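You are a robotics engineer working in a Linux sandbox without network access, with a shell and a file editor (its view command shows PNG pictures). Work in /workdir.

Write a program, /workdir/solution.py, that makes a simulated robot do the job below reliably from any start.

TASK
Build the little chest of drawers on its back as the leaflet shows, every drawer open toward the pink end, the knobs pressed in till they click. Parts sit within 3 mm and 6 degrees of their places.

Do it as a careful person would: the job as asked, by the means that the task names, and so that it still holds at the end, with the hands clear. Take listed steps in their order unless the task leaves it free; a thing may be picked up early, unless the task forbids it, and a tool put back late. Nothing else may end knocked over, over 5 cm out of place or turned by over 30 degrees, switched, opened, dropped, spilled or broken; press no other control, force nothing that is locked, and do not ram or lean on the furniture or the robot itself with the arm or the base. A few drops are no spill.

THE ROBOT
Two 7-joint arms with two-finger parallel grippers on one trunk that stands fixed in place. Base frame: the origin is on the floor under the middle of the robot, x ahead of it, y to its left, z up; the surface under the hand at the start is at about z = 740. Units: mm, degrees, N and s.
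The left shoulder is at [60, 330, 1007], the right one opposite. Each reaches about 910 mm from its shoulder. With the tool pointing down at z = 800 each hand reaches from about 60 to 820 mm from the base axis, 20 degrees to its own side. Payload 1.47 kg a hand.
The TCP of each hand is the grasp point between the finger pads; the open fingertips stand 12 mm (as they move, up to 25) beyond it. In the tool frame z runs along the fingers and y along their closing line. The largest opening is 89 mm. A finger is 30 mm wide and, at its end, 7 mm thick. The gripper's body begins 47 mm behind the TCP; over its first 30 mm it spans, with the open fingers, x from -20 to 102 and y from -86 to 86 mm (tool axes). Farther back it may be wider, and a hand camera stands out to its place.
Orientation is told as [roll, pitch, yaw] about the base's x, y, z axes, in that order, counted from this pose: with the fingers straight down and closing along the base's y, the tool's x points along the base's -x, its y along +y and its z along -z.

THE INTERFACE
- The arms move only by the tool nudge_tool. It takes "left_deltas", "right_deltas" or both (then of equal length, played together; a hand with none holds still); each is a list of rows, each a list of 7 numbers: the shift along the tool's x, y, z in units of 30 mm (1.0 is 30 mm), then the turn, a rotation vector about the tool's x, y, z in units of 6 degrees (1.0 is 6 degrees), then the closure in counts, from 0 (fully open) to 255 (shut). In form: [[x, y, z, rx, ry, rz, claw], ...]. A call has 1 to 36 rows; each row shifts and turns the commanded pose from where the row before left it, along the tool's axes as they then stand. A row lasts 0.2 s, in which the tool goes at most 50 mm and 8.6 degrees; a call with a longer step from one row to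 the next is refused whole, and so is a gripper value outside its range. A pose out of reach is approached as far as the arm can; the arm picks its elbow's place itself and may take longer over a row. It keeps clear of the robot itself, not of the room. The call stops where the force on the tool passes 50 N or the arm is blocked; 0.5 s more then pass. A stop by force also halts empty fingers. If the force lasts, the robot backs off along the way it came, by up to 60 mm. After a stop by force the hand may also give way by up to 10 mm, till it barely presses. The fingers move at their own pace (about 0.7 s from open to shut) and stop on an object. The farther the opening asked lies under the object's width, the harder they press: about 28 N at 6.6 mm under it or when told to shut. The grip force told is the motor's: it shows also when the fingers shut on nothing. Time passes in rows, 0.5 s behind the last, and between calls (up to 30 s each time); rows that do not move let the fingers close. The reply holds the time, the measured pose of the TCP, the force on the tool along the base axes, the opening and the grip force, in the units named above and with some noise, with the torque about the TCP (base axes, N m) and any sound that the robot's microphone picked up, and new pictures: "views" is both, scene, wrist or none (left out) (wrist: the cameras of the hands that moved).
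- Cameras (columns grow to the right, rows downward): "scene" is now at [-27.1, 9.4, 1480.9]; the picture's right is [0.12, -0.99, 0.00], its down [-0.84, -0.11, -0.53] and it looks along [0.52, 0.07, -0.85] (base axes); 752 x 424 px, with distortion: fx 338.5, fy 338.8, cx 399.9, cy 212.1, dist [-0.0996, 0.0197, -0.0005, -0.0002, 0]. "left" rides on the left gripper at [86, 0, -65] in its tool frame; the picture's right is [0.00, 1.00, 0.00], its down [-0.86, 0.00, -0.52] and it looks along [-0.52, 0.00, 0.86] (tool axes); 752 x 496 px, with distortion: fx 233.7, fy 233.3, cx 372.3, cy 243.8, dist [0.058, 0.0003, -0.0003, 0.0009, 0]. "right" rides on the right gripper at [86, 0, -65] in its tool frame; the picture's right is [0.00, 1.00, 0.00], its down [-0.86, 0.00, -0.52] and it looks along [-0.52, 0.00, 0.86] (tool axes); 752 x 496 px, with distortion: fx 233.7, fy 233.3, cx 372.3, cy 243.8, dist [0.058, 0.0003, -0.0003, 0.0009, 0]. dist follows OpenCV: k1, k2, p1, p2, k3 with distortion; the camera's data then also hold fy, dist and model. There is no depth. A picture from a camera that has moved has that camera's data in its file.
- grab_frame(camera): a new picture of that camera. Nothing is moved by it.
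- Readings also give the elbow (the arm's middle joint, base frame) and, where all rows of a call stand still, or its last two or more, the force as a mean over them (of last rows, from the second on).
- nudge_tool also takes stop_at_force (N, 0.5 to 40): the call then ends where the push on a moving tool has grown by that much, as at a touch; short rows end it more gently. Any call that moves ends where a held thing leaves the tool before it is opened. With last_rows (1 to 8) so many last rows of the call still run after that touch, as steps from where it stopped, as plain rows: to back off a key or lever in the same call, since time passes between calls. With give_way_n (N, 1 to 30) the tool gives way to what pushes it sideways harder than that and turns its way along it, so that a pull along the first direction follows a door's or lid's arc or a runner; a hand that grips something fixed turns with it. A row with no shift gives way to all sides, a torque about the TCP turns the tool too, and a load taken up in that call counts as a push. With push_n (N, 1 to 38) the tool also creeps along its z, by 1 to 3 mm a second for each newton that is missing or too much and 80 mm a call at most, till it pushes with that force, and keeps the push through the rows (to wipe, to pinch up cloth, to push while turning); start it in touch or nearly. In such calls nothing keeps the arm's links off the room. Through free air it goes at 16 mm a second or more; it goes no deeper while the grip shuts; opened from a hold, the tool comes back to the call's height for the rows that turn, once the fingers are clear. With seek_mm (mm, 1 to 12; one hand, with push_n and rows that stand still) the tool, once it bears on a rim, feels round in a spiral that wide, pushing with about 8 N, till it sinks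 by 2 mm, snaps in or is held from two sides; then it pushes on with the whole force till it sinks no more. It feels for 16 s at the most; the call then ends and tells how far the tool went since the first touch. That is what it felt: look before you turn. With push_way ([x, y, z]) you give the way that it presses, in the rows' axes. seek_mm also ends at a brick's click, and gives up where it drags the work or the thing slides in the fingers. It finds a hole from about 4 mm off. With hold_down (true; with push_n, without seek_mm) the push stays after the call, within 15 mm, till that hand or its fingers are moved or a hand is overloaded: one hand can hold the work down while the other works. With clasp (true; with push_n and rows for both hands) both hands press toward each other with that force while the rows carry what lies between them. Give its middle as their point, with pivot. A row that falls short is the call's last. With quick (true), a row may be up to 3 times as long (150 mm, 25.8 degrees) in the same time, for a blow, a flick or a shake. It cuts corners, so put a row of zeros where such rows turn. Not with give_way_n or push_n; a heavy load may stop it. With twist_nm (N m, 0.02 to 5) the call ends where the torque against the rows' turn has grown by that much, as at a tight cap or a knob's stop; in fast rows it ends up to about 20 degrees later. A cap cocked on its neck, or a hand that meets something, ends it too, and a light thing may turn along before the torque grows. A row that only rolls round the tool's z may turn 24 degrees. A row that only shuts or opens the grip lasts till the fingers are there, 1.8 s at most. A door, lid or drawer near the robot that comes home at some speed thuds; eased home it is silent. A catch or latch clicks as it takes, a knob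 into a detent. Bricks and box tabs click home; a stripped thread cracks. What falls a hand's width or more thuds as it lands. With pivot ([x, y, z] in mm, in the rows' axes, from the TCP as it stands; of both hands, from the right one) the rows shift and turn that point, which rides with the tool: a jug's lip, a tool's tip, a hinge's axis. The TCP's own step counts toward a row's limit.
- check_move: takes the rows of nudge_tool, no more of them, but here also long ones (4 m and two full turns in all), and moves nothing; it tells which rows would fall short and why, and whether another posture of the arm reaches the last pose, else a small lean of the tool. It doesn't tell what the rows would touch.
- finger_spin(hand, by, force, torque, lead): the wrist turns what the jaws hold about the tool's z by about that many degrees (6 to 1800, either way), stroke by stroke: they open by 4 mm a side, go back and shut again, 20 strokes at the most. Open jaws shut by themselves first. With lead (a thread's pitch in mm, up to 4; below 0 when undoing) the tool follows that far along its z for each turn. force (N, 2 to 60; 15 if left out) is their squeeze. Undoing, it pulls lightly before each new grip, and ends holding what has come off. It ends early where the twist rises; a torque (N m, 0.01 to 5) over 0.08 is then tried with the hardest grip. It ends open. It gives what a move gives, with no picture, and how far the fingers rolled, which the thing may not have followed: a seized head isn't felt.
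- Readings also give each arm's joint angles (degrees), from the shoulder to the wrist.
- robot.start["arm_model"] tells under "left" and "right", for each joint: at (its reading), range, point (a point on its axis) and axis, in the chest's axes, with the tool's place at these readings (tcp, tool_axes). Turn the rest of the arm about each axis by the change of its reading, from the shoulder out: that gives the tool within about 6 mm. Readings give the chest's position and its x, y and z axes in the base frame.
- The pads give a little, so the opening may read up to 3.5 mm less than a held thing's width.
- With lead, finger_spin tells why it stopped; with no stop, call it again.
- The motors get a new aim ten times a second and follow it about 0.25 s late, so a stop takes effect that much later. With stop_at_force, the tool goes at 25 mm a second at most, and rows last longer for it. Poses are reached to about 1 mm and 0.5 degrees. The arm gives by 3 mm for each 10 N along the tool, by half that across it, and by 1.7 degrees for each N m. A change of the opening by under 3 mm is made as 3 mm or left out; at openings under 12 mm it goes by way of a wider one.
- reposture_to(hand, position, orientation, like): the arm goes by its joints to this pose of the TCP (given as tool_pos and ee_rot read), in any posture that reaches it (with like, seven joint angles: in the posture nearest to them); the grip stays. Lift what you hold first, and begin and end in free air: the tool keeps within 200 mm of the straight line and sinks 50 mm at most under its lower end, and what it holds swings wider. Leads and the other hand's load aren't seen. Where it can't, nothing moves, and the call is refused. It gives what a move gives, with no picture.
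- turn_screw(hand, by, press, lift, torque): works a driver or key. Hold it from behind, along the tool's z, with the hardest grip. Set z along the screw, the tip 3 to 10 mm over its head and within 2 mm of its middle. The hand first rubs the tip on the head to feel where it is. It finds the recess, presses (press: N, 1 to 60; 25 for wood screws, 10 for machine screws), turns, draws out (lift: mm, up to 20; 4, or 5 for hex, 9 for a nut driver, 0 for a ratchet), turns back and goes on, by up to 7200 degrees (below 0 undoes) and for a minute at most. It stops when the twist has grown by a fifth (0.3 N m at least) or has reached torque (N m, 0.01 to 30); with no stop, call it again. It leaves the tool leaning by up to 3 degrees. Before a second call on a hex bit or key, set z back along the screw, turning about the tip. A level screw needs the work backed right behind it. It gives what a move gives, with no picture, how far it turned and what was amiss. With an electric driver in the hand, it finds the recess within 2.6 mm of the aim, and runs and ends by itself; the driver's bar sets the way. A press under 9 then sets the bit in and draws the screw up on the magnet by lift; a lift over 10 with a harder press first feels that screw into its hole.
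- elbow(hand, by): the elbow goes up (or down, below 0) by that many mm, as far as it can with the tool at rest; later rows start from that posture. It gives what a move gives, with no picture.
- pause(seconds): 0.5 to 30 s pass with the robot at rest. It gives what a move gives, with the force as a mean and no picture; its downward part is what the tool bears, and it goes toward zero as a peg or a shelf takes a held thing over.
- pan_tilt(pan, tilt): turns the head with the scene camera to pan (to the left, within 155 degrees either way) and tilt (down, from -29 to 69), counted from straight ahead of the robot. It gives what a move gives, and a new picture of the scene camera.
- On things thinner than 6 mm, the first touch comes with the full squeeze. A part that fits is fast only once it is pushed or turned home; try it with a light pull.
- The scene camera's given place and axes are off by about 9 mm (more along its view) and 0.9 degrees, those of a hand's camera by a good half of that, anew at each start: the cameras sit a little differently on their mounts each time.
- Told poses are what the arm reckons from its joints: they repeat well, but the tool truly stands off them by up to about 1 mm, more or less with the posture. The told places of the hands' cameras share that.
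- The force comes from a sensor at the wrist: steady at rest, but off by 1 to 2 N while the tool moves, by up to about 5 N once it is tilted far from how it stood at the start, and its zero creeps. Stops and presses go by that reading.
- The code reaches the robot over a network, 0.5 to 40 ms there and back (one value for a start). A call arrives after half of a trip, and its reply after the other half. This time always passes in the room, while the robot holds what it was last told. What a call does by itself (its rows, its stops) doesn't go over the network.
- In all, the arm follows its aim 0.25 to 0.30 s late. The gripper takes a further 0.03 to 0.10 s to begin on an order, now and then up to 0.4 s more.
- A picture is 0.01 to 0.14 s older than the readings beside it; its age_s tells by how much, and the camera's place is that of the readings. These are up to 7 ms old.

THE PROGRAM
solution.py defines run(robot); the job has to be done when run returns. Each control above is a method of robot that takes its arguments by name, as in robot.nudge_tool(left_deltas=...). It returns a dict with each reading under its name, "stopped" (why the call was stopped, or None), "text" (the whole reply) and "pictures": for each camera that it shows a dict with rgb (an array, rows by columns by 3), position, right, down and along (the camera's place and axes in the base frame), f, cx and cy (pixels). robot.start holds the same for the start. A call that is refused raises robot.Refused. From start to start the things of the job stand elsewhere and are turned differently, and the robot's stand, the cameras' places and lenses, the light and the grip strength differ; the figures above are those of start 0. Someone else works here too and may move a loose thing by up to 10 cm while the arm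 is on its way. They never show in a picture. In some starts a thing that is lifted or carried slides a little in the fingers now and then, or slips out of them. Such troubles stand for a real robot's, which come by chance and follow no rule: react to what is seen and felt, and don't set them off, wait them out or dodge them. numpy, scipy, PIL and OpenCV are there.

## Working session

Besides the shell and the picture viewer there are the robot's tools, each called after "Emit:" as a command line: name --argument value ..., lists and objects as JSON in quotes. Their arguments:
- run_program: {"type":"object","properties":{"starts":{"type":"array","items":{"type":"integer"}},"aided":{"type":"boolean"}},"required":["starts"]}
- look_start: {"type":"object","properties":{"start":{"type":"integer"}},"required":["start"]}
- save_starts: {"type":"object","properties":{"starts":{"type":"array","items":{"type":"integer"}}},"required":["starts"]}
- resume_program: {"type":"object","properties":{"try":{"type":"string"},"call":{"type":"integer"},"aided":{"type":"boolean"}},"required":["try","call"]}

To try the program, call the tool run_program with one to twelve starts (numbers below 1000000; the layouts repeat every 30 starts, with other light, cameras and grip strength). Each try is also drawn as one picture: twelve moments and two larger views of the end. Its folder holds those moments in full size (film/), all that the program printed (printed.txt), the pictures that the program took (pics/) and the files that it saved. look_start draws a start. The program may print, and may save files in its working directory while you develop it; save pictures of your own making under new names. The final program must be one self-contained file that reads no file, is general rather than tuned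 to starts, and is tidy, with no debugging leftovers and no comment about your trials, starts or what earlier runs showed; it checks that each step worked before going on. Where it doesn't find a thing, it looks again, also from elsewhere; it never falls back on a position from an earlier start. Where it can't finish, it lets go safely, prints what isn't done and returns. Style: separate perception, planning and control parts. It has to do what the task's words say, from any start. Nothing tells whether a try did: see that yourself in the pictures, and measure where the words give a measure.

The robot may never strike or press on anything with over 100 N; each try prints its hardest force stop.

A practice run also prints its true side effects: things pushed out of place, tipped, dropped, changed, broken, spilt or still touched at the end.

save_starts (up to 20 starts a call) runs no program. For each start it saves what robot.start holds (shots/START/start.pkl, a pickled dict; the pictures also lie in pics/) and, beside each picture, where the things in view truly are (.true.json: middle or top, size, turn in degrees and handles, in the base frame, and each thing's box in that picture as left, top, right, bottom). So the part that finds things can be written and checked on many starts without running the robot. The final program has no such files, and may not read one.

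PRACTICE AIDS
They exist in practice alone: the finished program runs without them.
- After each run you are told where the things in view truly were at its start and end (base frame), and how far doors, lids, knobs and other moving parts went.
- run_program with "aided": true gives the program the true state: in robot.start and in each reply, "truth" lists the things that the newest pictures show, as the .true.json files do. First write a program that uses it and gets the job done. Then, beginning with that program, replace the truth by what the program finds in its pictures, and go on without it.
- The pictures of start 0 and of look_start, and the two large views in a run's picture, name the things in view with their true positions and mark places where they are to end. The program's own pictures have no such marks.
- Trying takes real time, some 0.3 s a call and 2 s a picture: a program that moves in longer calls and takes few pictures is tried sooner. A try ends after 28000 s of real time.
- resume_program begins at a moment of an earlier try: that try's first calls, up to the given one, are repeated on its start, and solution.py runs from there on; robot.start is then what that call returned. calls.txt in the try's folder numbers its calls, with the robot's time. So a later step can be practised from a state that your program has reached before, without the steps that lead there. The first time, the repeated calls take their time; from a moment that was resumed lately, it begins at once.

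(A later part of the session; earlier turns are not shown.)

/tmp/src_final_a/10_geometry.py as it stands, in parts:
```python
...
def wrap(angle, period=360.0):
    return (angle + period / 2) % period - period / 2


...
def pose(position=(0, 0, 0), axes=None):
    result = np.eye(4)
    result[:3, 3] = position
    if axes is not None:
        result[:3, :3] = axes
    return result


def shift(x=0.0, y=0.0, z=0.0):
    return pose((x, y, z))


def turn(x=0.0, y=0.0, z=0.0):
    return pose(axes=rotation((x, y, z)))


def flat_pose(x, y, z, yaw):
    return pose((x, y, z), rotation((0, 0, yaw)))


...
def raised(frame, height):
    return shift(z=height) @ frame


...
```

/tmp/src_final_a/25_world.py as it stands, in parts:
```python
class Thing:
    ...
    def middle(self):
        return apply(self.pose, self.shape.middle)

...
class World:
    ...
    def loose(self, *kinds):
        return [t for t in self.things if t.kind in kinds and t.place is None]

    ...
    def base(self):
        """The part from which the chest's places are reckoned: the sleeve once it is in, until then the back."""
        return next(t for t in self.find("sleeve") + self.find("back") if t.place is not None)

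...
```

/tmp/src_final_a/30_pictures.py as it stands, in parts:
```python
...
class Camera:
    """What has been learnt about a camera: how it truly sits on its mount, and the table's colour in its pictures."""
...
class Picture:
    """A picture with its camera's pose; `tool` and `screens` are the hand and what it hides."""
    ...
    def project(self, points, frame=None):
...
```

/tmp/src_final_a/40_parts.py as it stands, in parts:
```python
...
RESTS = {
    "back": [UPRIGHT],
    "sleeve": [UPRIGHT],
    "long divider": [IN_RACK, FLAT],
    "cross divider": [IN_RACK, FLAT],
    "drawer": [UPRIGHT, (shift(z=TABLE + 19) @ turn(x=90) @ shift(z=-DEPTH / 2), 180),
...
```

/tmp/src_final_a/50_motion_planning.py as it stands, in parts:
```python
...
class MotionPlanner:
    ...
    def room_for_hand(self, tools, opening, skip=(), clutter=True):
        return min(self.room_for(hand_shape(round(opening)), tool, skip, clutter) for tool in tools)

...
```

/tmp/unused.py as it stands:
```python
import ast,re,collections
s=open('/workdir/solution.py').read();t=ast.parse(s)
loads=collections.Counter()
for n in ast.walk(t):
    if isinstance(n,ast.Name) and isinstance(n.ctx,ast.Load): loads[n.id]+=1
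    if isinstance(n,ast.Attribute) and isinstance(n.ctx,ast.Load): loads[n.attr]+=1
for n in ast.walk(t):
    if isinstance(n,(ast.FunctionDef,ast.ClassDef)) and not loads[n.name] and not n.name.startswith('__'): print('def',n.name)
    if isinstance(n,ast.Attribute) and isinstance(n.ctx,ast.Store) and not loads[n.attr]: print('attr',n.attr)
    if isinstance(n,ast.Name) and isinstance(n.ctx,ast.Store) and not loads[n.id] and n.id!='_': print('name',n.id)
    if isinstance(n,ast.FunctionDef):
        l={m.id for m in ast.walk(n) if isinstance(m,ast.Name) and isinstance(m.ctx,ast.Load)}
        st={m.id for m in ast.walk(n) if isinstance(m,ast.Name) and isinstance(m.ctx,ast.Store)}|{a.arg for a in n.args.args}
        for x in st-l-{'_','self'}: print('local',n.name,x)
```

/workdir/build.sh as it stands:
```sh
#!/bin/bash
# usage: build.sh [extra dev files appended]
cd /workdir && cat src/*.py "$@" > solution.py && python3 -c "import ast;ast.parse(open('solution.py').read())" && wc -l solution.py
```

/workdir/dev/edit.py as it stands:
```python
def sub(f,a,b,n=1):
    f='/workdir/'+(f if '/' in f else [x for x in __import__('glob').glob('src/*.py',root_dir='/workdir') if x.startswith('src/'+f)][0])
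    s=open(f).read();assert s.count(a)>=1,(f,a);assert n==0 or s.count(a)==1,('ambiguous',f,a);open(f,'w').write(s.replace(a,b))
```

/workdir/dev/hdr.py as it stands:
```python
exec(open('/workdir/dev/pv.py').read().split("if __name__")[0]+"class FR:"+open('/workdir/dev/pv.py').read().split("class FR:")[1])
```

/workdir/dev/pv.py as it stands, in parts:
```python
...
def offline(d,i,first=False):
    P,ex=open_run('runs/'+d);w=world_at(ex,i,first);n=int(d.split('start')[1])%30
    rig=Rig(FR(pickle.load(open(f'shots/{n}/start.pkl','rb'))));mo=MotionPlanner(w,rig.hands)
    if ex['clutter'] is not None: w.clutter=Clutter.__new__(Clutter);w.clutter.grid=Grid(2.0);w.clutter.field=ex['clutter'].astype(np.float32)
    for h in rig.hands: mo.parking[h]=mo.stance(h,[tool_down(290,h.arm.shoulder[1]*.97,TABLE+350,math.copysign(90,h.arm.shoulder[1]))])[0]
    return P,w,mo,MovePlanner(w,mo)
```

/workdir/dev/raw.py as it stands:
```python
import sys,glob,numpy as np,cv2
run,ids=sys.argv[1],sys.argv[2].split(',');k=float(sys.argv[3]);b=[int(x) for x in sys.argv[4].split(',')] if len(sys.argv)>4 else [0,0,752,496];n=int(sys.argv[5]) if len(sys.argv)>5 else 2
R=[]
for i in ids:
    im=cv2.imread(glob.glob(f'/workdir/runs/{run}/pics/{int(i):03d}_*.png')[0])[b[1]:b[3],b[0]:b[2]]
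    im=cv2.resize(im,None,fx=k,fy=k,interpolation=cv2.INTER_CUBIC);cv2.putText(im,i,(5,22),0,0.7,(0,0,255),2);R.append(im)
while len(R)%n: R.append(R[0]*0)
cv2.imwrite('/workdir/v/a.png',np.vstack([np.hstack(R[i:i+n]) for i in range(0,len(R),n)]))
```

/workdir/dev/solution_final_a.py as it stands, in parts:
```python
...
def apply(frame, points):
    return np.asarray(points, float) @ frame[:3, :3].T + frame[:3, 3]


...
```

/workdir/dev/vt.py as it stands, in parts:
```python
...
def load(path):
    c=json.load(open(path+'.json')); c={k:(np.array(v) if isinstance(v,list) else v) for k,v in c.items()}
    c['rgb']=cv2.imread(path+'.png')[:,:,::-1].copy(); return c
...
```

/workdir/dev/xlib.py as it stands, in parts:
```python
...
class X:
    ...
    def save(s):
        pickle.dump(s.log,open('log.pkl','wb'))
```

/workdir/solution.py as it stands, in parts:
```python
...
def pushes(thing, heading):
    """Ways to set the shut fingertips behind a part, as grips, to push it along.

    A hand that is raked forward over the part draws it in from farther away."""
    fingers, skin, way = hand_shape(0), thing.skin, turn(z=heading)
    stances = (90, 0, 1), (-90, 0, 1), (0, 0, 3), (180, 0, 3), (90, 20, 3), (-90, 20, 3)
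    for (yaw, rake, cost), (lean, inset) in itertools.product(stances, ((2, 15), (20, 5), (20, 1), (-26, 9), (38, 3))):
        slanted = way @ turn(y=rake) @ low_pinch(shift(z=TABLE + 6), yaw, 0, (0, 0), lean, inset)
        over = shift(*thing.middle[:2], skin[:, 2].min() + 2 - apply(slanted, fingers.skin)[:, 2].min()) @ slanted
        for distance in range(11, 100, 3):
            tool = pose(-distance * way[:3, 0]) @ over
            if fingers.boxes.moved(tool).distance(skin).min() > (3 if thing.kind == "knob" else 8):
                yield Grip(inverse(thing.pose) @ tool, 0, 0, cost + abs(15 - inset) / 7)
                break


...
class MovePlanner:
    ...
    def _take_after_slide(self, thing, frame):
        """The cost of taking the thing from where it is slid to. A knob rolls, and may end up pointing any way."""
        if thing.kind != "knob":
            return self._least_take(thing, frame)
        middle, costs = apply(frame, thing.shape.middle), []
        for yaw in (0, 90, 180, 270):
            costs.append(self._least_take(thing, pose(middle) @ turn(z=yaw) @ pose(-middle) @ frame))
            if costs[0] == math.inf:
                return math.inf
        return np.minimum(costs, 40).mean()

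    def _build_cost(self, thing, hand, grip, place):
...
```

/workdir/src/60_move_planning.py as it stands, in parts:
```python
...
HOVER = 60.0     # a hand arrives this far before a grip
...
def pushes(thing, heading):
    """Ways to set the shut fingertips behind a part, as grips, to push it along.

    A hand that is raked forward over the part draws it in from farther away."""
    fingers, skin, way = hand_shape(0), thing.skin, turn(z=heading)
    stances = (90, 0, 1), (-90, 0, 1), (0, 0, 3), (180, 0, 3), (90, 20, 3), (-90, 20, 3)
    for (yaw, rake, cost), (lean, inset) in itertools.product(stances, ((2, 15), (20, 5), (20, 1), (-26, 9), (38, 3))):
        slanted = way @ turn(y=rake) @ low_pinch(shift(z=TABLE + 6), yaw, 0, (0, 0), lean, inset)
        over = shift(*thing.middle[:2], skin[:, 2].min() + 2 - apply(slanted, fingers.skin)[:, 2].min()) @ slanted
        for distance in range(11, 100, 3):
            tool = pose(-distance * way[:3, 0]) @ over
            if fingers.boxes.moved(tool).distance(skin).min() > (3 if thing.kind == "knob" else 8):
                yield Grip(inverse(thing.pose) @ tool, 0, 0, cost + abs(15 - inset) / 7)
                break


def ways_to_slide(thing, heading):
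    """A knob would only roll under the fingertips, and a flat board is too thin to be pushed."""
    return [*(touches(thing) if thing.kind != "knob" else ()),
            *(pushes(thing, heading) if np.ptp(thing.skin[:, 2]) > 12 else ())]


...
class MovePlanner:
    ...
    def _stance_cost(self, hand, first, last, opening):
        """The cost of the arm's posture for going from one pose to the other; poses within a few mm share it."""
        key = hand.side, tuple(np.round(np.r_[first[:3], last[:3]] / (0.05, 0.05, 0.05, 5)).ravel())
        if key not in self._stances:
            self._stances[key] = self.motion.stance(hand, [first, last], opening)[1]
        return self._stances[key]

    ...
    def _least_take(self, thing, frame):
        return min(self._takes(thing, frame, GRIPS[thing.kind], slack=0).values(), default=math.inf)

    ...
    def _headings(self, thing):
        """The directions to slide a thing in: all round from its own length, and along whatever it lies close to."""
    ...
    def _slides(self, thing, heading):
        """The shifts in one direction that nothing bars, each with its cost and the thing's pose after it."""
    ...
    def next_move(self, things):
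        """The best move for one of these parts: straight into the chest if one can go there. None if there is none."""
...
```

```bash
cd /workdir && cat > /tmp/q4.py <<'E'
exec(open('/workdir/dev/hdr.py').read())
import time
rest=RESTS['knob'][0][0]
for d,x,y,yaw in (('040_start10',828,-54,59),('041_start15',840,-94,-63),('040_start8',834,-154,59),('043_start21',769,-23,-11))[int(sys.argv[1])::2]:
    ex=pickle.load(open('runs/'+d+'/log.pkl','rb'))[1];S=ex['snap']
    ok=[s for s in S if sum(k=='drawer' and pl is not None for k,c,F,pl,l in s[2])==6 and sum(k=='knob' and pl is None for k,c,F,pl,l in s[2])==6]
    P,w,mo,pl=offline(d,ok[-1][0]);K=w.loose('knob')
    for k in K: k.lost=True
    k=K[0];k.lost=False
    y0=math.degrees(math.atan2(-rest[1,2],-rest[0,2]))
    F=flat_pose(0,0,0,yaw-y0)@rest;k.pose=F;k.pose=shift(*(np.array([x,y])-k.middle[:2]))@F
    t=time.time();m=pl.next_move([k]);print(d,m and (m.action,m.cost,m.spot[:3,3]),time.time()-t)
    if m is None:
      for h in pl._headings(k):
        if abs(wrap(h,360))<140: continue
        S=list(pl._slides(k,h));out=[]
        for i,g in enumerate(ways_to_slide(k,h)):
            tool=k.pose@g.tool
            r=mo.room_for_hand([raised(tool,1)],0,[k])
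            if r>-12: out.append('%d:r%.0f/%s'%(i,r,'%.1f'%min(pl._stance_cost(hd,raised(tool,HOVER),pose(40*turn(z=h)[:3,0])@tool,0) for hd in mo.hands)))
        print('%4.0f'%wrap(h,360),len(S),'take',['%.0f'%pl._least_take(k,s[2]) for s in S[1::4]],' '.join(out))
E
cat > /tmp/e1.py <<'E'
exec(open('/workdir/dev/edit.py').read())
sub('60','(90, 20, 3), (-90, 20, 3)','(90, 20, 3), (-90, 20, 3), (90, 35, 5), (-90, 35, 5)')
E
python3 /tmp/e1.py; export OMP_NUM_THREADS=1 OPENBLAS_NUM_THREADS=1; (python3 /tmp/q4.py 0 > /tmp/c0.txt 2>&1 & python3 /tmp/q4.py 1 > /tmp/c1.txt 2>&1; wait); cat /tmp/c0.txt /tmp/c1.txt
```

```text
040_start10 ('drag', np.float64(15.698511177527214), array([704.93, -67.77, 747.  ])) 17.705766677856445
040_start8 None 10.935992956161499
 149 0 take [] 4:r-11/inf 8:r9/inf 13:r-8/inf 24:r-6/0.0 28:r1/0.0 34:r5/0.4 38:r0/0.1
 179 10 take ['inf', '0', '5'] 8:r-2/inf 21:r-10/inf 22:r-12/inf 24:r-6/inf 28:r-2/inf 31:r-7/0.0 32:r-12/0.0 34:r-6/0.4 38:r-2/0.0
-151 11 take ['4', '0', '2'] 
-180 10 take ['inf', '0', '4'] 8:r-2/inf 21:r-9/inf 22:r-12/inf 24:r-7/inf 28:r-2/inf 30:r-12/0.0 31:r-8/0.0 32:r-12/0.0 34:r-7/0.4 38:r-2/0.0
041_start15 ('drag', np.float64(19.540924057553738), array([697.08, -85.35, 747.  ])) 17.328872203826904
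043_start21 ('drag', np.float64(34.781119557924306), array([682.62, -21.76, 747.  ])) 17.558356523513794
```

```bash
cd /workdir && cat > /tmp/e1.py <<'E'
exec(open('/workdir/dev/edit.py').read())
sub('60','''    stances = (90, 0, 1), (-90, 0, 1), (0, 0, 3), (180, 0, 3), (90, 20, 3), (-90, 20, 3), (90, 35, 5), (-90, 35, 5)
''','''    rakes = (0, 20, 35) if thing.kind == "knob" else (0,)
    stances = [(yaw, rake, 1 + rake / 10) for rake in rakes for yaw in (90, -90)] + [(0, 0, 3), (180, 0, 3)]
''')
sub('60','''    A hand that is raked forward over the part draws it in from farther away."""''','''    A hand that is raked over a knob draws it in from farther away; it would tip a taller part."""''')
sub('60','cost + abs(15 - inset) / 7','cost + (15 - inset) / 7')
sub('60','''        if thing.kind != "knob":
            return self._least_take(thing, frame)
        middle, costs = apply(frame, thing.shape.middle), []
        for yaw in (0, 90, 180, 270):
            costs.append(self._least_take(thing, pose(middle) @ turn(z=yaw) @ pose(-middle) @ frame))
            if costs[0] == math.inf:
                return math.inf
        return np.minimum(costs, 40).mean()
''','''        cost, middle = self._least_take(thing, frame), apply(frame, thing.shape.middle)
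        if thing.kind != "knob" or cost == math.inf:
            return cost
        turned = [pose(middle) @ turn(z=yaw) @ pose(-middle) @ frame for yaw in (90, 180, 270)]
        return np.mean([cost] + [min(self._least_take(thing, other), 40) for other in turned])
''')
E
python3 /tmp/e1.py; ./build.sh; diff dev/solution_final_a.py solution.py; awk 'length>120' solution.py | wc -l; python3 /tmp/unused.py; md5sum solution.py; export OMP_NUM_THREADS=1 OPENBLAS_NUM_THREADS=1; python3 /tmp/q4.py 1
```

```text
3011 solution.py
1869,1871c1869,1877
<     """Ways to set the shut fingertips behind a part, as grips, to push it along."""
<     level, way = shift(*thing.middle[:2], thing.skin[:, 2].min() + 7), turn(z=heading)[:2, 0]
<     for yaw, (lean, inset) in itertools.product((90, -90, 0, 180), ((2, 15), (20, 5), (20, 1), (-26, 9), (38, 3))):
---
>     """Ways to set the shut fingertips behind a part, as grips, to push it along.
> 
>     A hand that is raked over a knob draws it in from farther away; it would tip a taller part."""
>     fingers, skin, way = hand_shape(0), thing.skin, turn(z=heading)
>     rakes = (0, 20, 35) if thing.kind == "knob" else (0,)
>     stances = [(yaw, rake, 1 + rake / 10) for rake in rakes for yaw in (90, -90)] + [(0, 0, 3), (180, 0, 3)]
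>     for (yaw, rake, cost), (lean, inset) in itertools.product(stances, ((2, 15), (20, 5), (20, 1), (-26, 9), (38, 3))):
>         slanted = way @ turn(y=rake) @ low_pinch(shift(z=TABLE + 6), yaw, 0, (0, 0), lean, inset)
>         over = shift(*thing.middle[:2], skin[:, 2].min() + 2 - apply(slanted, fingers.skin)[:, 2].min()) @ slanted
1873,1875c1879,1881
<             tool = level @ low_pinch(shift(z=TABLE + 6), heading + yaw, 0, -distance * way, lean, inset)
<             if hand_shape(0).boxes.moved(tool).distance(thing.skin).min() > (3 if thing.kind == "knob" else 8):
<                 yield Grip(inverse(thing.pose) @ tool, 0, 0, 1 + 2 * (yaw % 180 == 0) + (15 - inset) / 7)
---
>             tool = pose(-distance * way[:3, 0]) @ over
>             if fingers.boxes.moved(tool).distance(skin).min() > (3 if thing.kind == "knob" else 8):
>                 yield Grip(inverse(thing.pose) @ tool, 0, 0, cost + (15 - inset) / 7)
1934a1941,1948
>     def _take_after_slide(self, thing, frame):
>         """The cost of taking the thing from where it is slid to. A knob rolls, and may end up pointing any way."""
>         cost, middle = self._least_take(thing, frame), apply(frame, thing.shape.middle)
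>         if thing.kind != "knob" or cost == math.inf:
>             return cost
>         turned = [pose(middle) @ turn(z=yaw) @ pose(-middle) @ frame for yaw in (90, 180, 270)]
>         return np.mean([cost] + [min(self._least_take(thing, other), 40) for other in turned])
> 
2113c2127
<             cost += 6 + self._least_take(thing, resting) if grips[heading] else math.inf
---
>             cost += 6 + self._take_after_slide(thing, resting) if grips[heading] else math.inf
0
def run
bdf87875d23c776b07f74d6138aa2871  solution.py
041_start15 ('drag', np.float64(19.040924057553738), array([697.08, -85.35, 747.  ])) 15.326606035232544
043_start21 ('drag', np.float64(34.781119557924306), array([682.62, -21.76, 747.  ])) 17.23807644844055
```

Emit:
run_program --starts '[178,179,180,181,182,183]'

```text
start 178: the program ran to its end; ended at 1162 s after 663 calls; force stops 0; side effects: none; picture: runs/070_start178/film.png
truly, at the start (base frame, mm): gold chest back middle [519.0, 102.0, 748.0], turned -91.0 degrees; blue chest sleeve middle [380.0, 327.0, 770.0], turned 163.0 degrees; two-slot divider middle [539.0, 300.0, 776.0], turned -90.0 degrees; one-slot divider middle [576.0, 300.0, 776.0], turned -90.0 degrees; one-slot divider middle [612.0, 300.0, 776.0], turned -90.0 degrees; pink little drawer middle [360.0, -35.0, 770.0], turned -52.0 degrees; pink little drawer middle [475.0, -45.0, 770.0], turned 45.0 degrees; white little drawer middle [401.0, -181.0, 770.0], turned -107.0 degrees; white little drawer middle [480.0, -143.0, 770.0], turned -92.0 degrees; teal little drawer middle [311.0, -168.0, 770.0], turned 164.0 degrees; teal little drawer middle [534.0, -269.0, 770.0], turned -3.0 degrees; drawer knob middle [637.0, -76.0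, 747.0], turned 56.0 degrees; drawer knob middle [585.0, 206.0, 747.0], turned -174.0 degrees; drawer knob middle [492.0, 223.0, 747.0], turned -5.0 degrees; drawer knob middle [394.0, 109.0, 747.0], turned -1.0 degrees; drawer knob middle [368.0, -251.0, 747.0], turned -24.0 degrees
truly, at the end (base frame, mm): gold chest back middle [520.0, 103.0, 748.0], turned -91.0 degrees; blue chest sleeve middle [520.0, 103.0, 773.0], turned 89.0 degrees; two-slot divider middle [520.0, 102.0, 773.0], turned -1.0 degrees; one-slot divider middle [498.0, 102.0, 773.0], turned -91.0 degrees; one-slot divider middle [542.0, 102.0, 773.0], turned 89.0 degrees; pink little drawer middle [563.0, 72.0, 773.0], turned 89.0 degrees; pink little drawer middle [564.0, 131.0, 773.0], turned 89.0 degrees; white little drawer middle [520.0, 72.0, 773.0], turned 89.0 degrees; white little drawer middle [521.0, 133.0, 773.0], turned 89.0 degrees; teal little drawer middle [477.0, 133.0, 773.0], turned 90.0 degrees; teal little drawer middle [477.0, 73.0, 773.0], turned 89.0 degrees; drawer knob middle [520.0, 72.0, 808.0], turned -117.0 degrees; drawer knob middle [563.0, 72.0, 808.0], turned -94.0 degrees; drawer knob middle [477.0, 133.0, 808.0], turned 134.0 degrees; drawer knob middle [477.0, 73.0, 808.0], turned 131.0 degrees; drawer knob middle [521.0, 133.0, 808.0], turned 150.0 degrees
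Setback: the left hand was stopped: stopped in row 5 (left hand): the held thing left the tool; the commanded pose is now the measured one
The chest is built.

start 179: the program ran to its end; ended at 2410 s after 1029 calls; force stops 0; side effects: none; picture: runs/070_start179/film.png
truly, at the start (base frame, mm): gold chest back middle [692.0, 191.0, 748.0], turned 2.0 degrees; blue chest sleeve middle [488.0, 244.0, 770.0], turned -161.0 degrees; two-slot divider middle [639.0, 400.0, 776.0], turned -90.0 degrees; one-slot divider middle [676.0, 400.0, 776.0], turned -90.0 degrees; one-slot divider middle [712.0, 400.0, 776.0], turned -90.0 degrees; pink little drawer middle [455.0, 76.0, 770.0], turned 94.0 degrees; pink little drawer middle [535.0, 46.0, 770.0], turned -98.0 degrees; white little drawer middle [425.0, -20.0, 770.0], turned 34.0 degrees; white little drawer middle [566.0, -34.0, 770.0], turned 14.0 degrees; teal little drawer middle [470.0, -165.0, 770.0], turned 30.0 degrees; teal little drawer middle [557.0, -158.0, 770.0], turned -78.0 degrees; drawer knob middle [630.0, -12.0, 747.0], turned 120.0 degrees; drawer knob middle [596.0, 217.0, 747.0], turned 86.0 degrees; drawer knob middle [634.0, 28.0, 747.0], turned -156.0 degrees; drawer knob middle [716.0, -205.0, 747.0], turned -169.0 degrees; drawer knob middle [606.0, -84.0, 747.0], turned 2.0 degrees
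truly, at the end (base frame, mm): gold chest back middle [697.0, 192.0, 748.0], turned 2.0 degrees; blue chest sleeve middle [697.0, 192.0, 773.0], turned 2.0 degrees; two-slot divider middle [697.0, 192.0, 773.0], turned -88.0 degrees; one-slot divider middle [696.0, 213.0, 773.0], turned 2.0 degrees; one-slot divider middle [698.0, 170.0, 773.0], turned 2.0 degrees; pink little drawer middle [669.0, 148.0, 773.0], turned 2.0 degrees; pink little drawer middle [727.0, 149.0, 773.0], turned 2.0 degrees; white little drawer middle [727.0, 192.0, 773.0], turned 2.0 degrees; white little drawer middle [668.0, 190.0, 773.0], turned 2.0 degrees; teal little drawer middle [725.0, 235.0, 773.0], turned 1.0 degrees; teal little drawer middle [667.0, 234.0, 773.0], turned 1.0 degrees; drawer knob middle [668.0, 190.0, 808.0], turned -83.0 degrees; drawer knob middle [699.0, 104.0, 747.0], turned 102.0 degrees; drawer knob middle [669.0, 148.0, 808.0], turned -119.0 degrees; drawer knob middle [727.0, 192.0, 808.0], turned 73.0 degrees; drawer knob middle [667.0, 234.0, 808.0], turned -177.0 degrees
truly, parts that move: brown postal box right front ear turns from 90 (shut) to 0 (open) degrees: 0 at the start, 0 to 0 on the way, 0 at the end
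Setback: the sleeve is not where it was
Setback: the left arm was stopped on its way: stopped (left hand): the held thing left the tool; the commanded pose is now the measured one
Not built in: knob.

start 180: the program ran to its end; ended at 1060 s after 584 calls; force stops 0; side effects: none; picture: runs/070_start180/film.png
truly, at the start (base frame, mm): gold chest back middle [485.0, 115.0, 748.0], turned 147.0 degrees; blue chest sleeve middle [322.0, 336.0, 770.0], turned -142.0 degrees; two-slot divider middle [489.0, 300.0, 776.0], turned -90.0 degrees; one-slot divider middle [526.0, 300.0, 776.0], turned -90.0 degrees; one-slot divider middle [562.0, 300.0, 776.0], turned -90.0 degrees; pink little drawer middle [292.0, -9.0, 770.0], turned -82.0 degrees; pink little drawer middle [409.0, -35.0, 770.0], turned -97.0 degrees; white little drawer middle [340.0, -88.0, 770.0], turned -92.0 degrees; white little drawer middle [432.0, -114.0, 770.0], turned -87.0 degrees; teal little drawer middle [345.0, -237.0, 770.0], turned 164.0 degrees; teal little drawer middle [415.0, -198.0, 770.0], turned -96.0 degrees; drawer knob middle [450.0, -252.0, 747.0], turned 172.0 degrees; drawer knob middle [580.0, -211.0, 747.0], turned 40.0 degrees; drawer knob middle [498.0, -49.0, 747.0], turned -121.0 degrees; drawer knob middle [595.0, -277.0, 747.0], turned 161.0 degrees; drawer knob middle [481.0, -97.0, 747.0], turned 3.0 degrees
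truly, at the end (base frame, mm): gold chest back middle [487.0, 115.0, 748.0], turned 147.0 degrees; blue chest sleeve middle [487.0, 115.0, 773.0], turned 147.0 degrees; two-slot divider middle [487.0, 115.0, 773.0], turned -123.0 degrees; one-slot divider middle [499.0, 132.0, 773.0], turned -33.0 degrees; one-slot divider middle [475.0, 96.0, 773.0], turned 147.0 degrees; pink little drawer middle [535.0, 135.0, 773.0], turned 147.0 degrees; pink little drawer middle [486.0, 167.0, 773.0], turned 148.0 degrees; white little drawer middle [512.0, 98.0, 773.0], turned 147.0 degrees; white little drawer middle [462.0, 131.0, 773.0], turned 147.0 degrees; teal little drawer middle [489.0, 63.0, 773.0], turned 147.0 degrees; teal little drawer middle [438.0, 95.0, 773.0], turned 147.0 degrees; drawer knob middle [486.0, 167.0, 808.0], turned 177.0 degrees; drawer knob middle [438.0, 95.0, 808.0], turned 122.0 degrees; drawer knob middle [489.0, 63.0, 808.0], turned -127.0 degrees; drawer knob middle [535.0, 135.0, 808.0], turned 148.0 degrees; drawer knob middle [512.0, 98.0, 808.0], turned -92.0 degrees
Setback: the sleeve is not where it was
The chest is built.

start 181: the program ran to its end; ended at 984 s after 556 calls; force stops 0; side effects: none; picture: runs/070_start181/film.png
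truly, at the start (base frame, mm): gold chest back middle [430.0, 156.0, 748.0], turned -86.0 degrees; blue chest sleeve middle [401.0, 349.0, 770.0], turned 172.0 degrees; two-slot divider middle [539.0, 300.0, 776.0], turned -90.0 degrees; one-slot divider middle [576.0, 300.0, 776.0], turned -90.0 degrees; one-slot divider middle [612.0, 300.0, 776.0], turned -90.0 degrees; pink little drawer middle [315.0, 1.0, 770.0], turned -156.0 degrees; pink little drawer middle [421.0, 21.0, 770.0], turned -106.0 degrees; white little drawer middle [344.0, -109.0, 770.0], turned -88.0 degrees; white little drawer middle [434.0, -93.0, 770.0], turned 135.0 degrees; teal little drawer middle [318.0, -200.0, 770.0], turned 155.0 degrees; teal little drawer middle [522.0, -158.0, 770.0], turned -90.0 degrees; drawer knob middle [561.0, -86.0, 747.0], turned 39.0 degrees; drawer knob middle [502.0, -215.0, 747.0], turned -73.0 degrees; drawer knob middle [638.0, 33.0, 747.0], turned -69.0 degrees; drawer knob middle [649.0, -244.0, 747.0], turned -175.0 degrees; drawer knob middle [635.0, 119.0, 747.0], turned 162.0 degrees
truly, at the end (base frame, mm): gold chest back middle [432.0, 156.0, 748.0], turned -86.0 degrees; blue chest sleeve middle [433.0, 156.0, 773.0], turned -86.0 degrees; two-slot divider middle [433.0, 157.0, 773.0], turned 4.0 degrees; one-slot divider middle [411.0, 155.0, 773.0], turned -86.0 degrees; one-slot divider middle [454.0, 158.0, 773.0], turned 94.0 degrees; pink little drawer middle [474.0, 189.0, 773.0], turned 94.0 degrees; pink little drawer middle [477.0, 131.0, 773.0], turned 95.0 degrees; white little drawer middle [430.0, 186.0, 773.0], turned 94.0 degrees; white little drawer middle [435.0, 126.0, 773.0], turned 94.0 degrees; teal little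 drawer middle [388.0, 184.0, 773.0], turned 94.0 degrees; teal little drawer middle [392.0, 124.0, 773.0], turned 94.0 degrees; drawer knob middle [477.0, 131.0, 808.0], turned -82.0 degrees; drawer knob middle [388.0, 184.0, 808.0], turned -161.0 degrees; drawer knob middle [430.0, 186.0, 808.0], turned -86.0 degrees; drawer knob middle [474.0, 189.0, 808.0], turned -14.0 degrees; drawer knob middle [435.0, 126.0, 808.0], turned -66.0 degrees
Setback: the knob is not where it was
The chest is built.

start 182: the program ran to its end; ended at 1085 s after 647 calls; force stops 0; side effects: none; picture: runs/070_start182/film.png
truly, at the start (base frame, mm): gold chest back middle [548.0, 158.0, 748.0], turned 17.0 degrees; blue chest sleeve middle [506.0, 391.0, 770.0], turned -142.0 degrees; two-slot divider middle [639.0, 350.0, 776.0], turned -90.0 degrees; one-slot divider middle [676.0, 350.0, 776.0], turned -90.0 degrees; one-slot divider middle [712.0, 350.0, 776.0], turned -90.0 degrees; pink little drawer middle [411.0, 109.0, 770.0], turned -63.0 degrees; pink little drawer middle [567.0, 11.0, 770.0], turned 57.0 degrees; white little drawer middle [412.0, -2.0, 770.0], turned -179.0 degrees; white little drawer middle [524.0, -84.0, 770.0], turned 49.0 degrees; teal little drawer middle [476.0, -208.0, 770.0], turned 96.0 degrees; teal little drawer middle [576.0, -165.0, 770.0], turned -73.0 degrees; drawer knob middle [613.0, -76.0, 747.0], turned 45.0 degrees; drawer knob middle [765.0, -149.0, 747.0], turned -47.0 degrees; drawer knob middle [725.0, -63.0, 747.0], turned 20.0 degrees; drawer knob middle [795.0, -195.0, 747.0], turned 70.0 degrees; drawer knob middle [715.0, -216.0, 747.0], turned -120.0 degrees
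truly, at the end (base frame, mm): gold chest back middle [549.0, 159.0, 748.0], turned 16.0 degrees; blue chest sleeve middle [550.0, 159.0, 773.0], turned 16.0 degrees; two-slot divider middle [549.0, 159.0, 773.0], turned 106.0 degrees; one-slot divider middle [543.0, 180.0, 773.0], turned 16.0 degrees; one-slot divider middle [555.0, 138.0, 773.0], turned -164.0 degrees; pink little drawer middle [590.0, 125.0, 773.0], turned 16.0 degrees; pink little drawer middle [534.0, 110.0, 773.0], turned 16.0 degrees; white little drawer middle [577.0, 168.0, 773.0], turned 16.0 degrees; white little drawer middle [521.0, 150.0, 773.0], turned 17.0 degrees; teal little drawer middle [566.0, 209.0, 773.0], turned 17.0 degrees; teal little drawer middle [509.0, 192.0, 773.0], turned 16.0 degrees; drawer knob middle [577.0, 168.0, 808.0], turned -50.0 degrees; drawer knob middle [521.0, 150.0, 808.0], turned -55.0 degrees; drawer knob middle [509.0, 192.0, 808.0], turned 111.0 degrees; drawer knob middle [590.0, 125.0, 808.0], turned -105.0 degrees; drawer knob middle [566.0, 209.0, 808.0], turned 168.0 degrees
Setback: the knob does not find its hole
The chest is built.

start 183: the program ran to its end; ended at 1085 s after 607 calls; force stops 0; side effects: none; picture: runs/070_start183/film.png
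truly, at the start (base frame, mm): gold chest back middle [508.0, 102.0, 748.0], turned -98.0 degrees; blue chest sleeve middle [393.0, 272.0, 770.0], turned 80.0 degrees; two-slot divider middle [539.0, 300.0, 776.0], turned -90.0 degrees; one-slot divider middle [576.0, 300.0, 776.0], turned -90.0 degrees; one-slot divider middle [612.0, 300.0, 776.0], turned -90.0 degrees; pink little drawer middle [363.0, -14.0, 770.0], turned -88.0 degrees; pink little drawer middle [464.0, -27.0, 770.0], turned -66.0 degrees; white little drawer middle [391.0, -89.0, 770.0], turned 5.0 degrees; white little drawer middle [476.0, -132.0, 770.0], turned -76.0 degrees; teal little drawer middle [303.0, -146.0, 770.0], turned -103.0 degrees; teal little drawer middle [410.0, -168.0, 770.0], turned -91.0 degrees; drawer knob middle [709.0, -242.0, 747.0], turned -48.0 degrees; drawer knob middle [552.0, -19.0, 747.0], turned -88.0 degrees; drawer knob middle [552.0, 204.0, 747.0], turned -10.0 degrees; drawer knob middle [463.0, -237.0, 747.0], turned -28.0 degrees; drawer knob middle [649.0, 28.0, 747.0], turned -68.0 degrees
truly, at the end (base frame, mm): gold chest back middle [511.0, 104.0, 748.0], turned -97.0 degrees; blue chest sleeve middle [511.0, 103.0, 773.0], turned 83.0 degrees; two-slot divider middle [511.0, 103.0, 773.0], turned -7.0 degrees; one-slot divider middle [533.0, 100.0, 773.0], turned -97.0 degrees; one-slot divider middle [490.0, 106.0, 773.0], turned -97.0 degrees; pink little drawer middle [550.0, 68.0, 773.0], turned 83.0 degrees; pink little drawer middle [558.0, 128.0, 773.0], turned 83.0 degrees; white little drawer middle [516.0, 133.0, 773.0], turned 83.0 degrees; white little drawer middle [508.0, 74.0, 773.0], turned 82.0 degrees; teal little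 drawer middle [473.0, 138.0, 773.0], turned 83.0 degrees; teal little drawer middle [464.0, 80.0, 773.0], turned 83.0 degrees; drawer knob middle [516.0, 133.0, 808.0], turned 144.0 degrees; drawer knob middle [550.0, 68.0, 808.0], turned -111.0 degrees; drawer knob middle [508.0, 74.0, 808.0], turned -79.0 degrees; drawer knob middle [464.0, 80.0, 808.0], turned 129.0 degrees; drawer knob middle [473.0, 138.0, 808.0], turned 147.0 degrees
truly, parts that move: brown postal box inner wall turns from 90 (shut) to 0 (open) degrees: 0 at the start, 0 to 0 on the way, 0 at the end; brown postal box wall top turns from 90 (shut) to 0 (open) degrees: 0 at the start, 0 to 0 on the way, 0 at the end; brown postal box right front ear turns from 90 (shut) to 0 (open) degrees: 0 at the start, 0 to 0 on the way, 0 at the end; brown postal box left front ear turns from 90 (shut) to 0 (open) degrees: 0 at the start, 0 to 0 on the way, 0 at the end
Setback: the teal drawer is not where it was
The chest is built.
```

```bash
cd /workdir && ls runs/070_start179/pics/*.png | xargs -n1 basename | tr '\n' ' ' | sed 's/.png//g; s/_left/L/g; s/_right/R/g' | cut -c350-; L=$(ls runs/070_start179/pics/*.png | xargs -n1 basename | sort -n | tail -9 | cut -d_ -f1 | tr '\n' ',' | sed 's/,$//'); python3 dev/raw.py 070_start179 $L 0.56 0,0,752,496 3
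```

```text
 178L 185L 187L 199L 200R 202L 203R 212L 217L 221L 225L 228L 236L 238L 247L 250L 252L 260L 262L 270L 273L 275L 283L 285L 292L 296L 298L 305L 307L 316L 329L 331L 338L 340L 344L 348L 353L 357L 361L 369L 381L 383L 390L 393L 401L 404L 407L 427R 429R 435L 438L 440L 444R 446R 452L 454L 462L 464L 477R 479R 488R 490R 500R 502R 510R 512R 526L 528L 536L 538L 542L 546L 550L 554L 559L 563L 567L 579L 581L 589L 596L 599L 601L 614L 617L 621L 625L 628L 640R 642R 650R 657R 664L 666L 674L 676L 686L 689L 692L 697L 700L 709L 712L 716L 720L 723L 732L 736L 739L 743L 746L 758L 761L 764L 768_scene 771L 774L 777L 782L 785L 795L 798L 801L 805L 808L 819L 822L 825L 829L 832L 843L 846L 849L 853L 856L 866L 869L 873L 877L 880L 890L 893L 896L 901L 904L 914L 917L 920L 924L 927L 938L 941L 944L 948L 951L 960L 963L 966L 971L 974L 983L 986L 988L 990L 993L 
```

View /workdir/v/a.png

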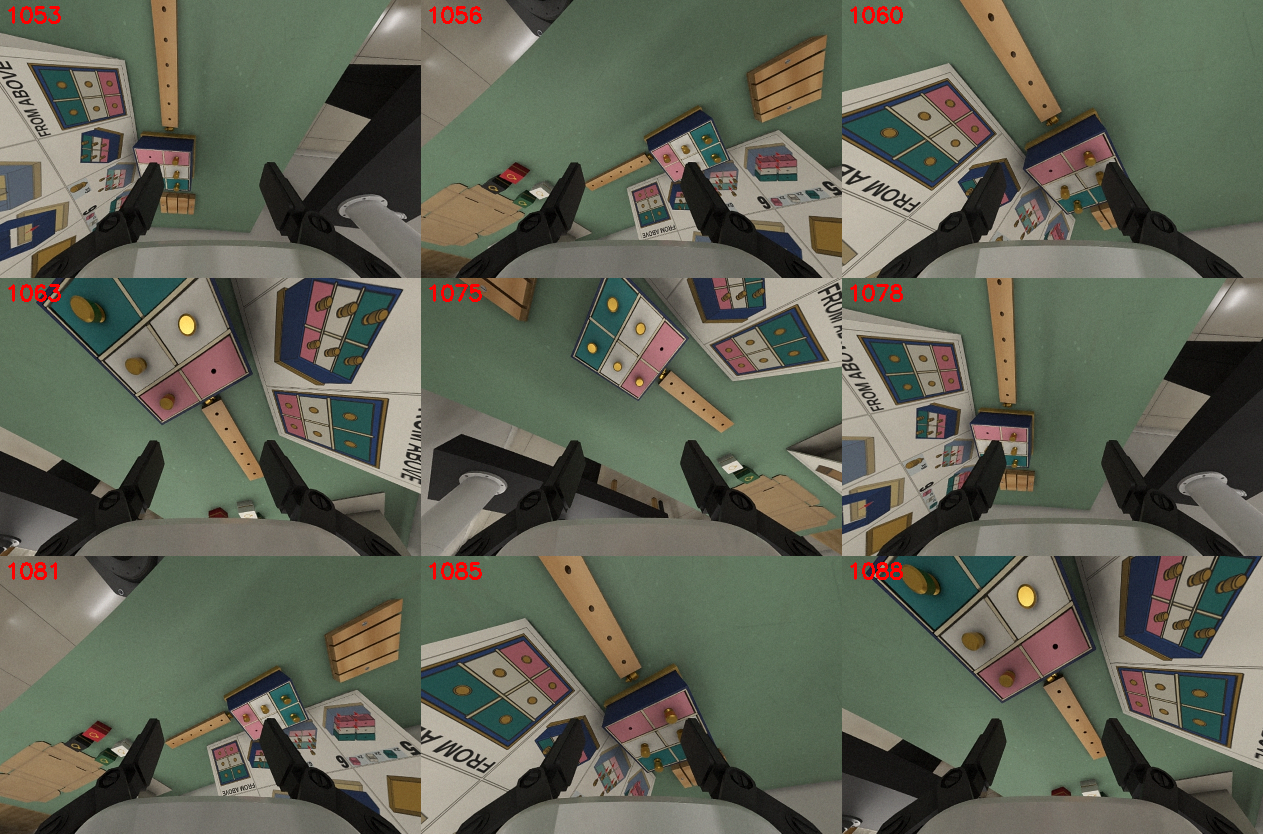

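```bash
cd /workdir && grep -E "PLAN|FAILED" runs/046_start29/dev.txt | grep knob | cut -c1-150; cat > dev/zoomat.py <<'E'
# zoomat.py run ids x,y,z half k ncols
exec(open('/workdir/dev/base.py').read())
run,ids=sys.argv[1],sys.argv[2].split(',');pt=np.array([[float(v) for v in sys.argv[3].split(',')]]);h=int(sys.argv[4]);k=int(sys.argv[5]);n=int(sys.argv[6]);R=[]
for i in ids:
    f=glob.glob(f'runs/{run}/pics/{int(i):03d}_*.png')[0][:-4];p=Picture(vt.load(f),Camera());u=p.project(pt)[0]
    im=cv2.getRectSubPix(p.rgb,(2*h,2*h),(float(u[0]),float(u[1])));im=cv2.resize(im,None,fx=k,fy=k,interpolation=cv2.INTER_CUBIC);im=(255*(im/255.)**.75).astype(np.uint8);cv2.putText(im,i,(5,22),0,0.7,(255,0,0),2);R.append(im)
while len(R)%n: R.append(R[0]*0)
vt.save('v/a.png',np.vstack([np.hstack(R[i:i+n]) for i in range(0,len(R),n)]))
E
python3 dev/zoomat.py 070_start179 47,50,305,307,344,357,361,546,563,567,621,625,628,697,700,720,723,743,1085,1088 699,104,747 40 3 5
```

```text
 339  572s cpu  88 p85  PLAN build in knob [629.54 -12.12 747.  ] right g0 c0.4 place [ 29.5 -43. ] -105
 361  625s cpu  98 p89  PLAN build in knob [606.28 -83.66 747.  ] left g0 c0.2 place [29.5 43. ] 105
 384  669s cpu 106 p93  PLAN build in knob [597.06  44.76 747.  ] right g0 c0.0 place [29.5  0. ] 180
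 424  738s cpu 111 p101 PLAN build in knob [634.18  27.46 747.  ] left g0 c0.0 place [-29.5   0. ] -105
 449  781s cpu 119 p105 PLAN set down knob [595.88 216.66 747.  ] left g38 c12.2 spot [ 435. -115.  747.]
 470  818s cpu 123 p109 PLAN build in knob [ 431.4 -121.5  747. ] right g0 c0.0 place [-29.5 -43. ] 165
 476  830s cpu 124 p111 FAILED the knob is not where it was
 494  865s cpu 135 p116 PLAN build in knob [481.9  -66.14 747.  ] right g0 c0.0 place [-29.5 -43. ] 165
 516  905s cpu 139 p120 PLAN set down knob [ 715.48 -204.58  747.  ] right g2 c7.2 spot [ 435. -115.  747.]
 536  934s cpu 141 p124 PLAN build in knob [ 428.9 -117.2  747. ] right g0 c0.0 place [-29.5  43. ] 180Traceback (most recent call last):
  File "/workdir/dev/zoomat.py", line 5, in <module>
    f=glob.glob(f'runs/{run}/pics/{int(i):03d}_*.png')[0][:-4];p=Picture(vt.load(f),Camera());u=p.project(pt)[0]
      ~~~~~~~~~~~~~~~~~~~~~~~~~~~~~~~~~~~~~~~~~~~~~~~~^^^
IndexError: list index out of range
```

View /workdir/v/a.png

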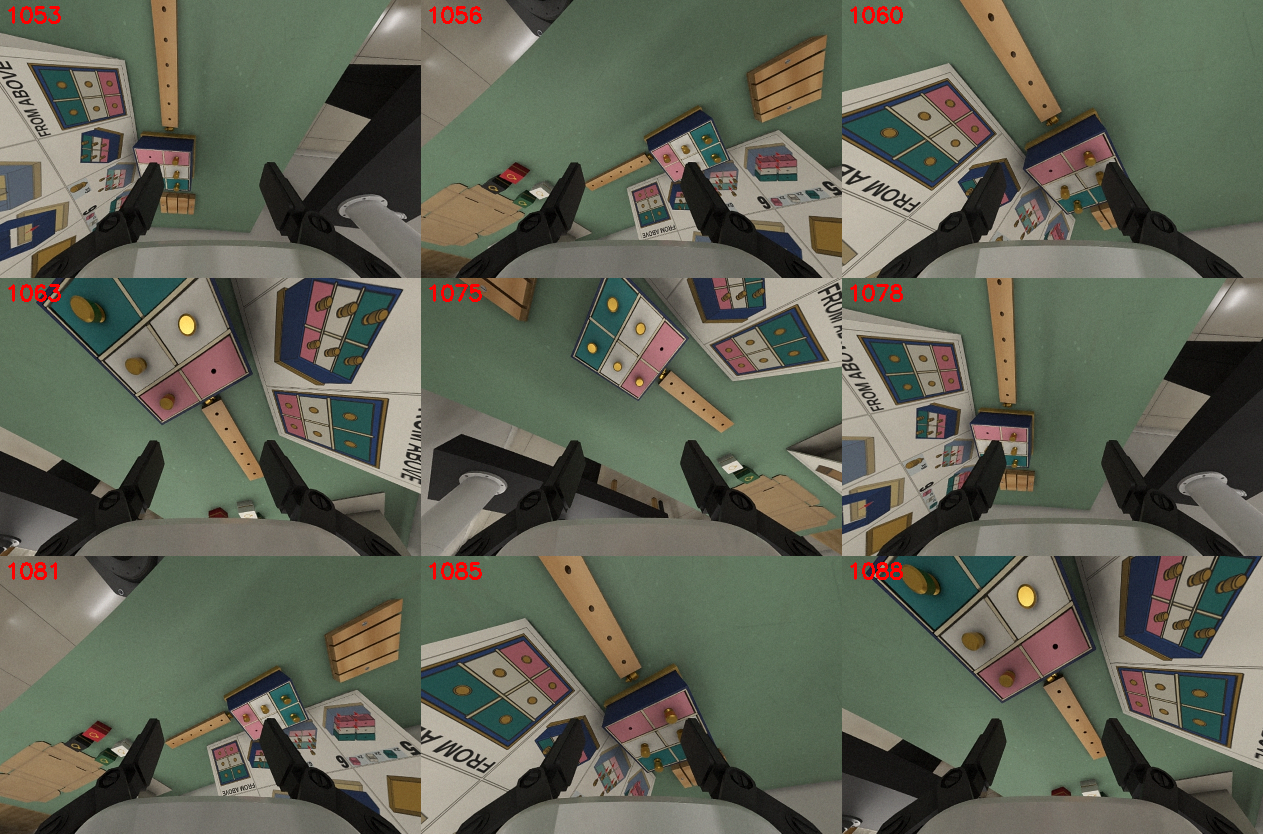

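```bash
cd /workdir && python3 dev/zoomat.py 070_start179 344,357,438,440,536,542,546,563,567,621,625,628,697,700,720,723,743,746,1085,1088 699,104,747 40 3 5
```

```text
(no output)
```

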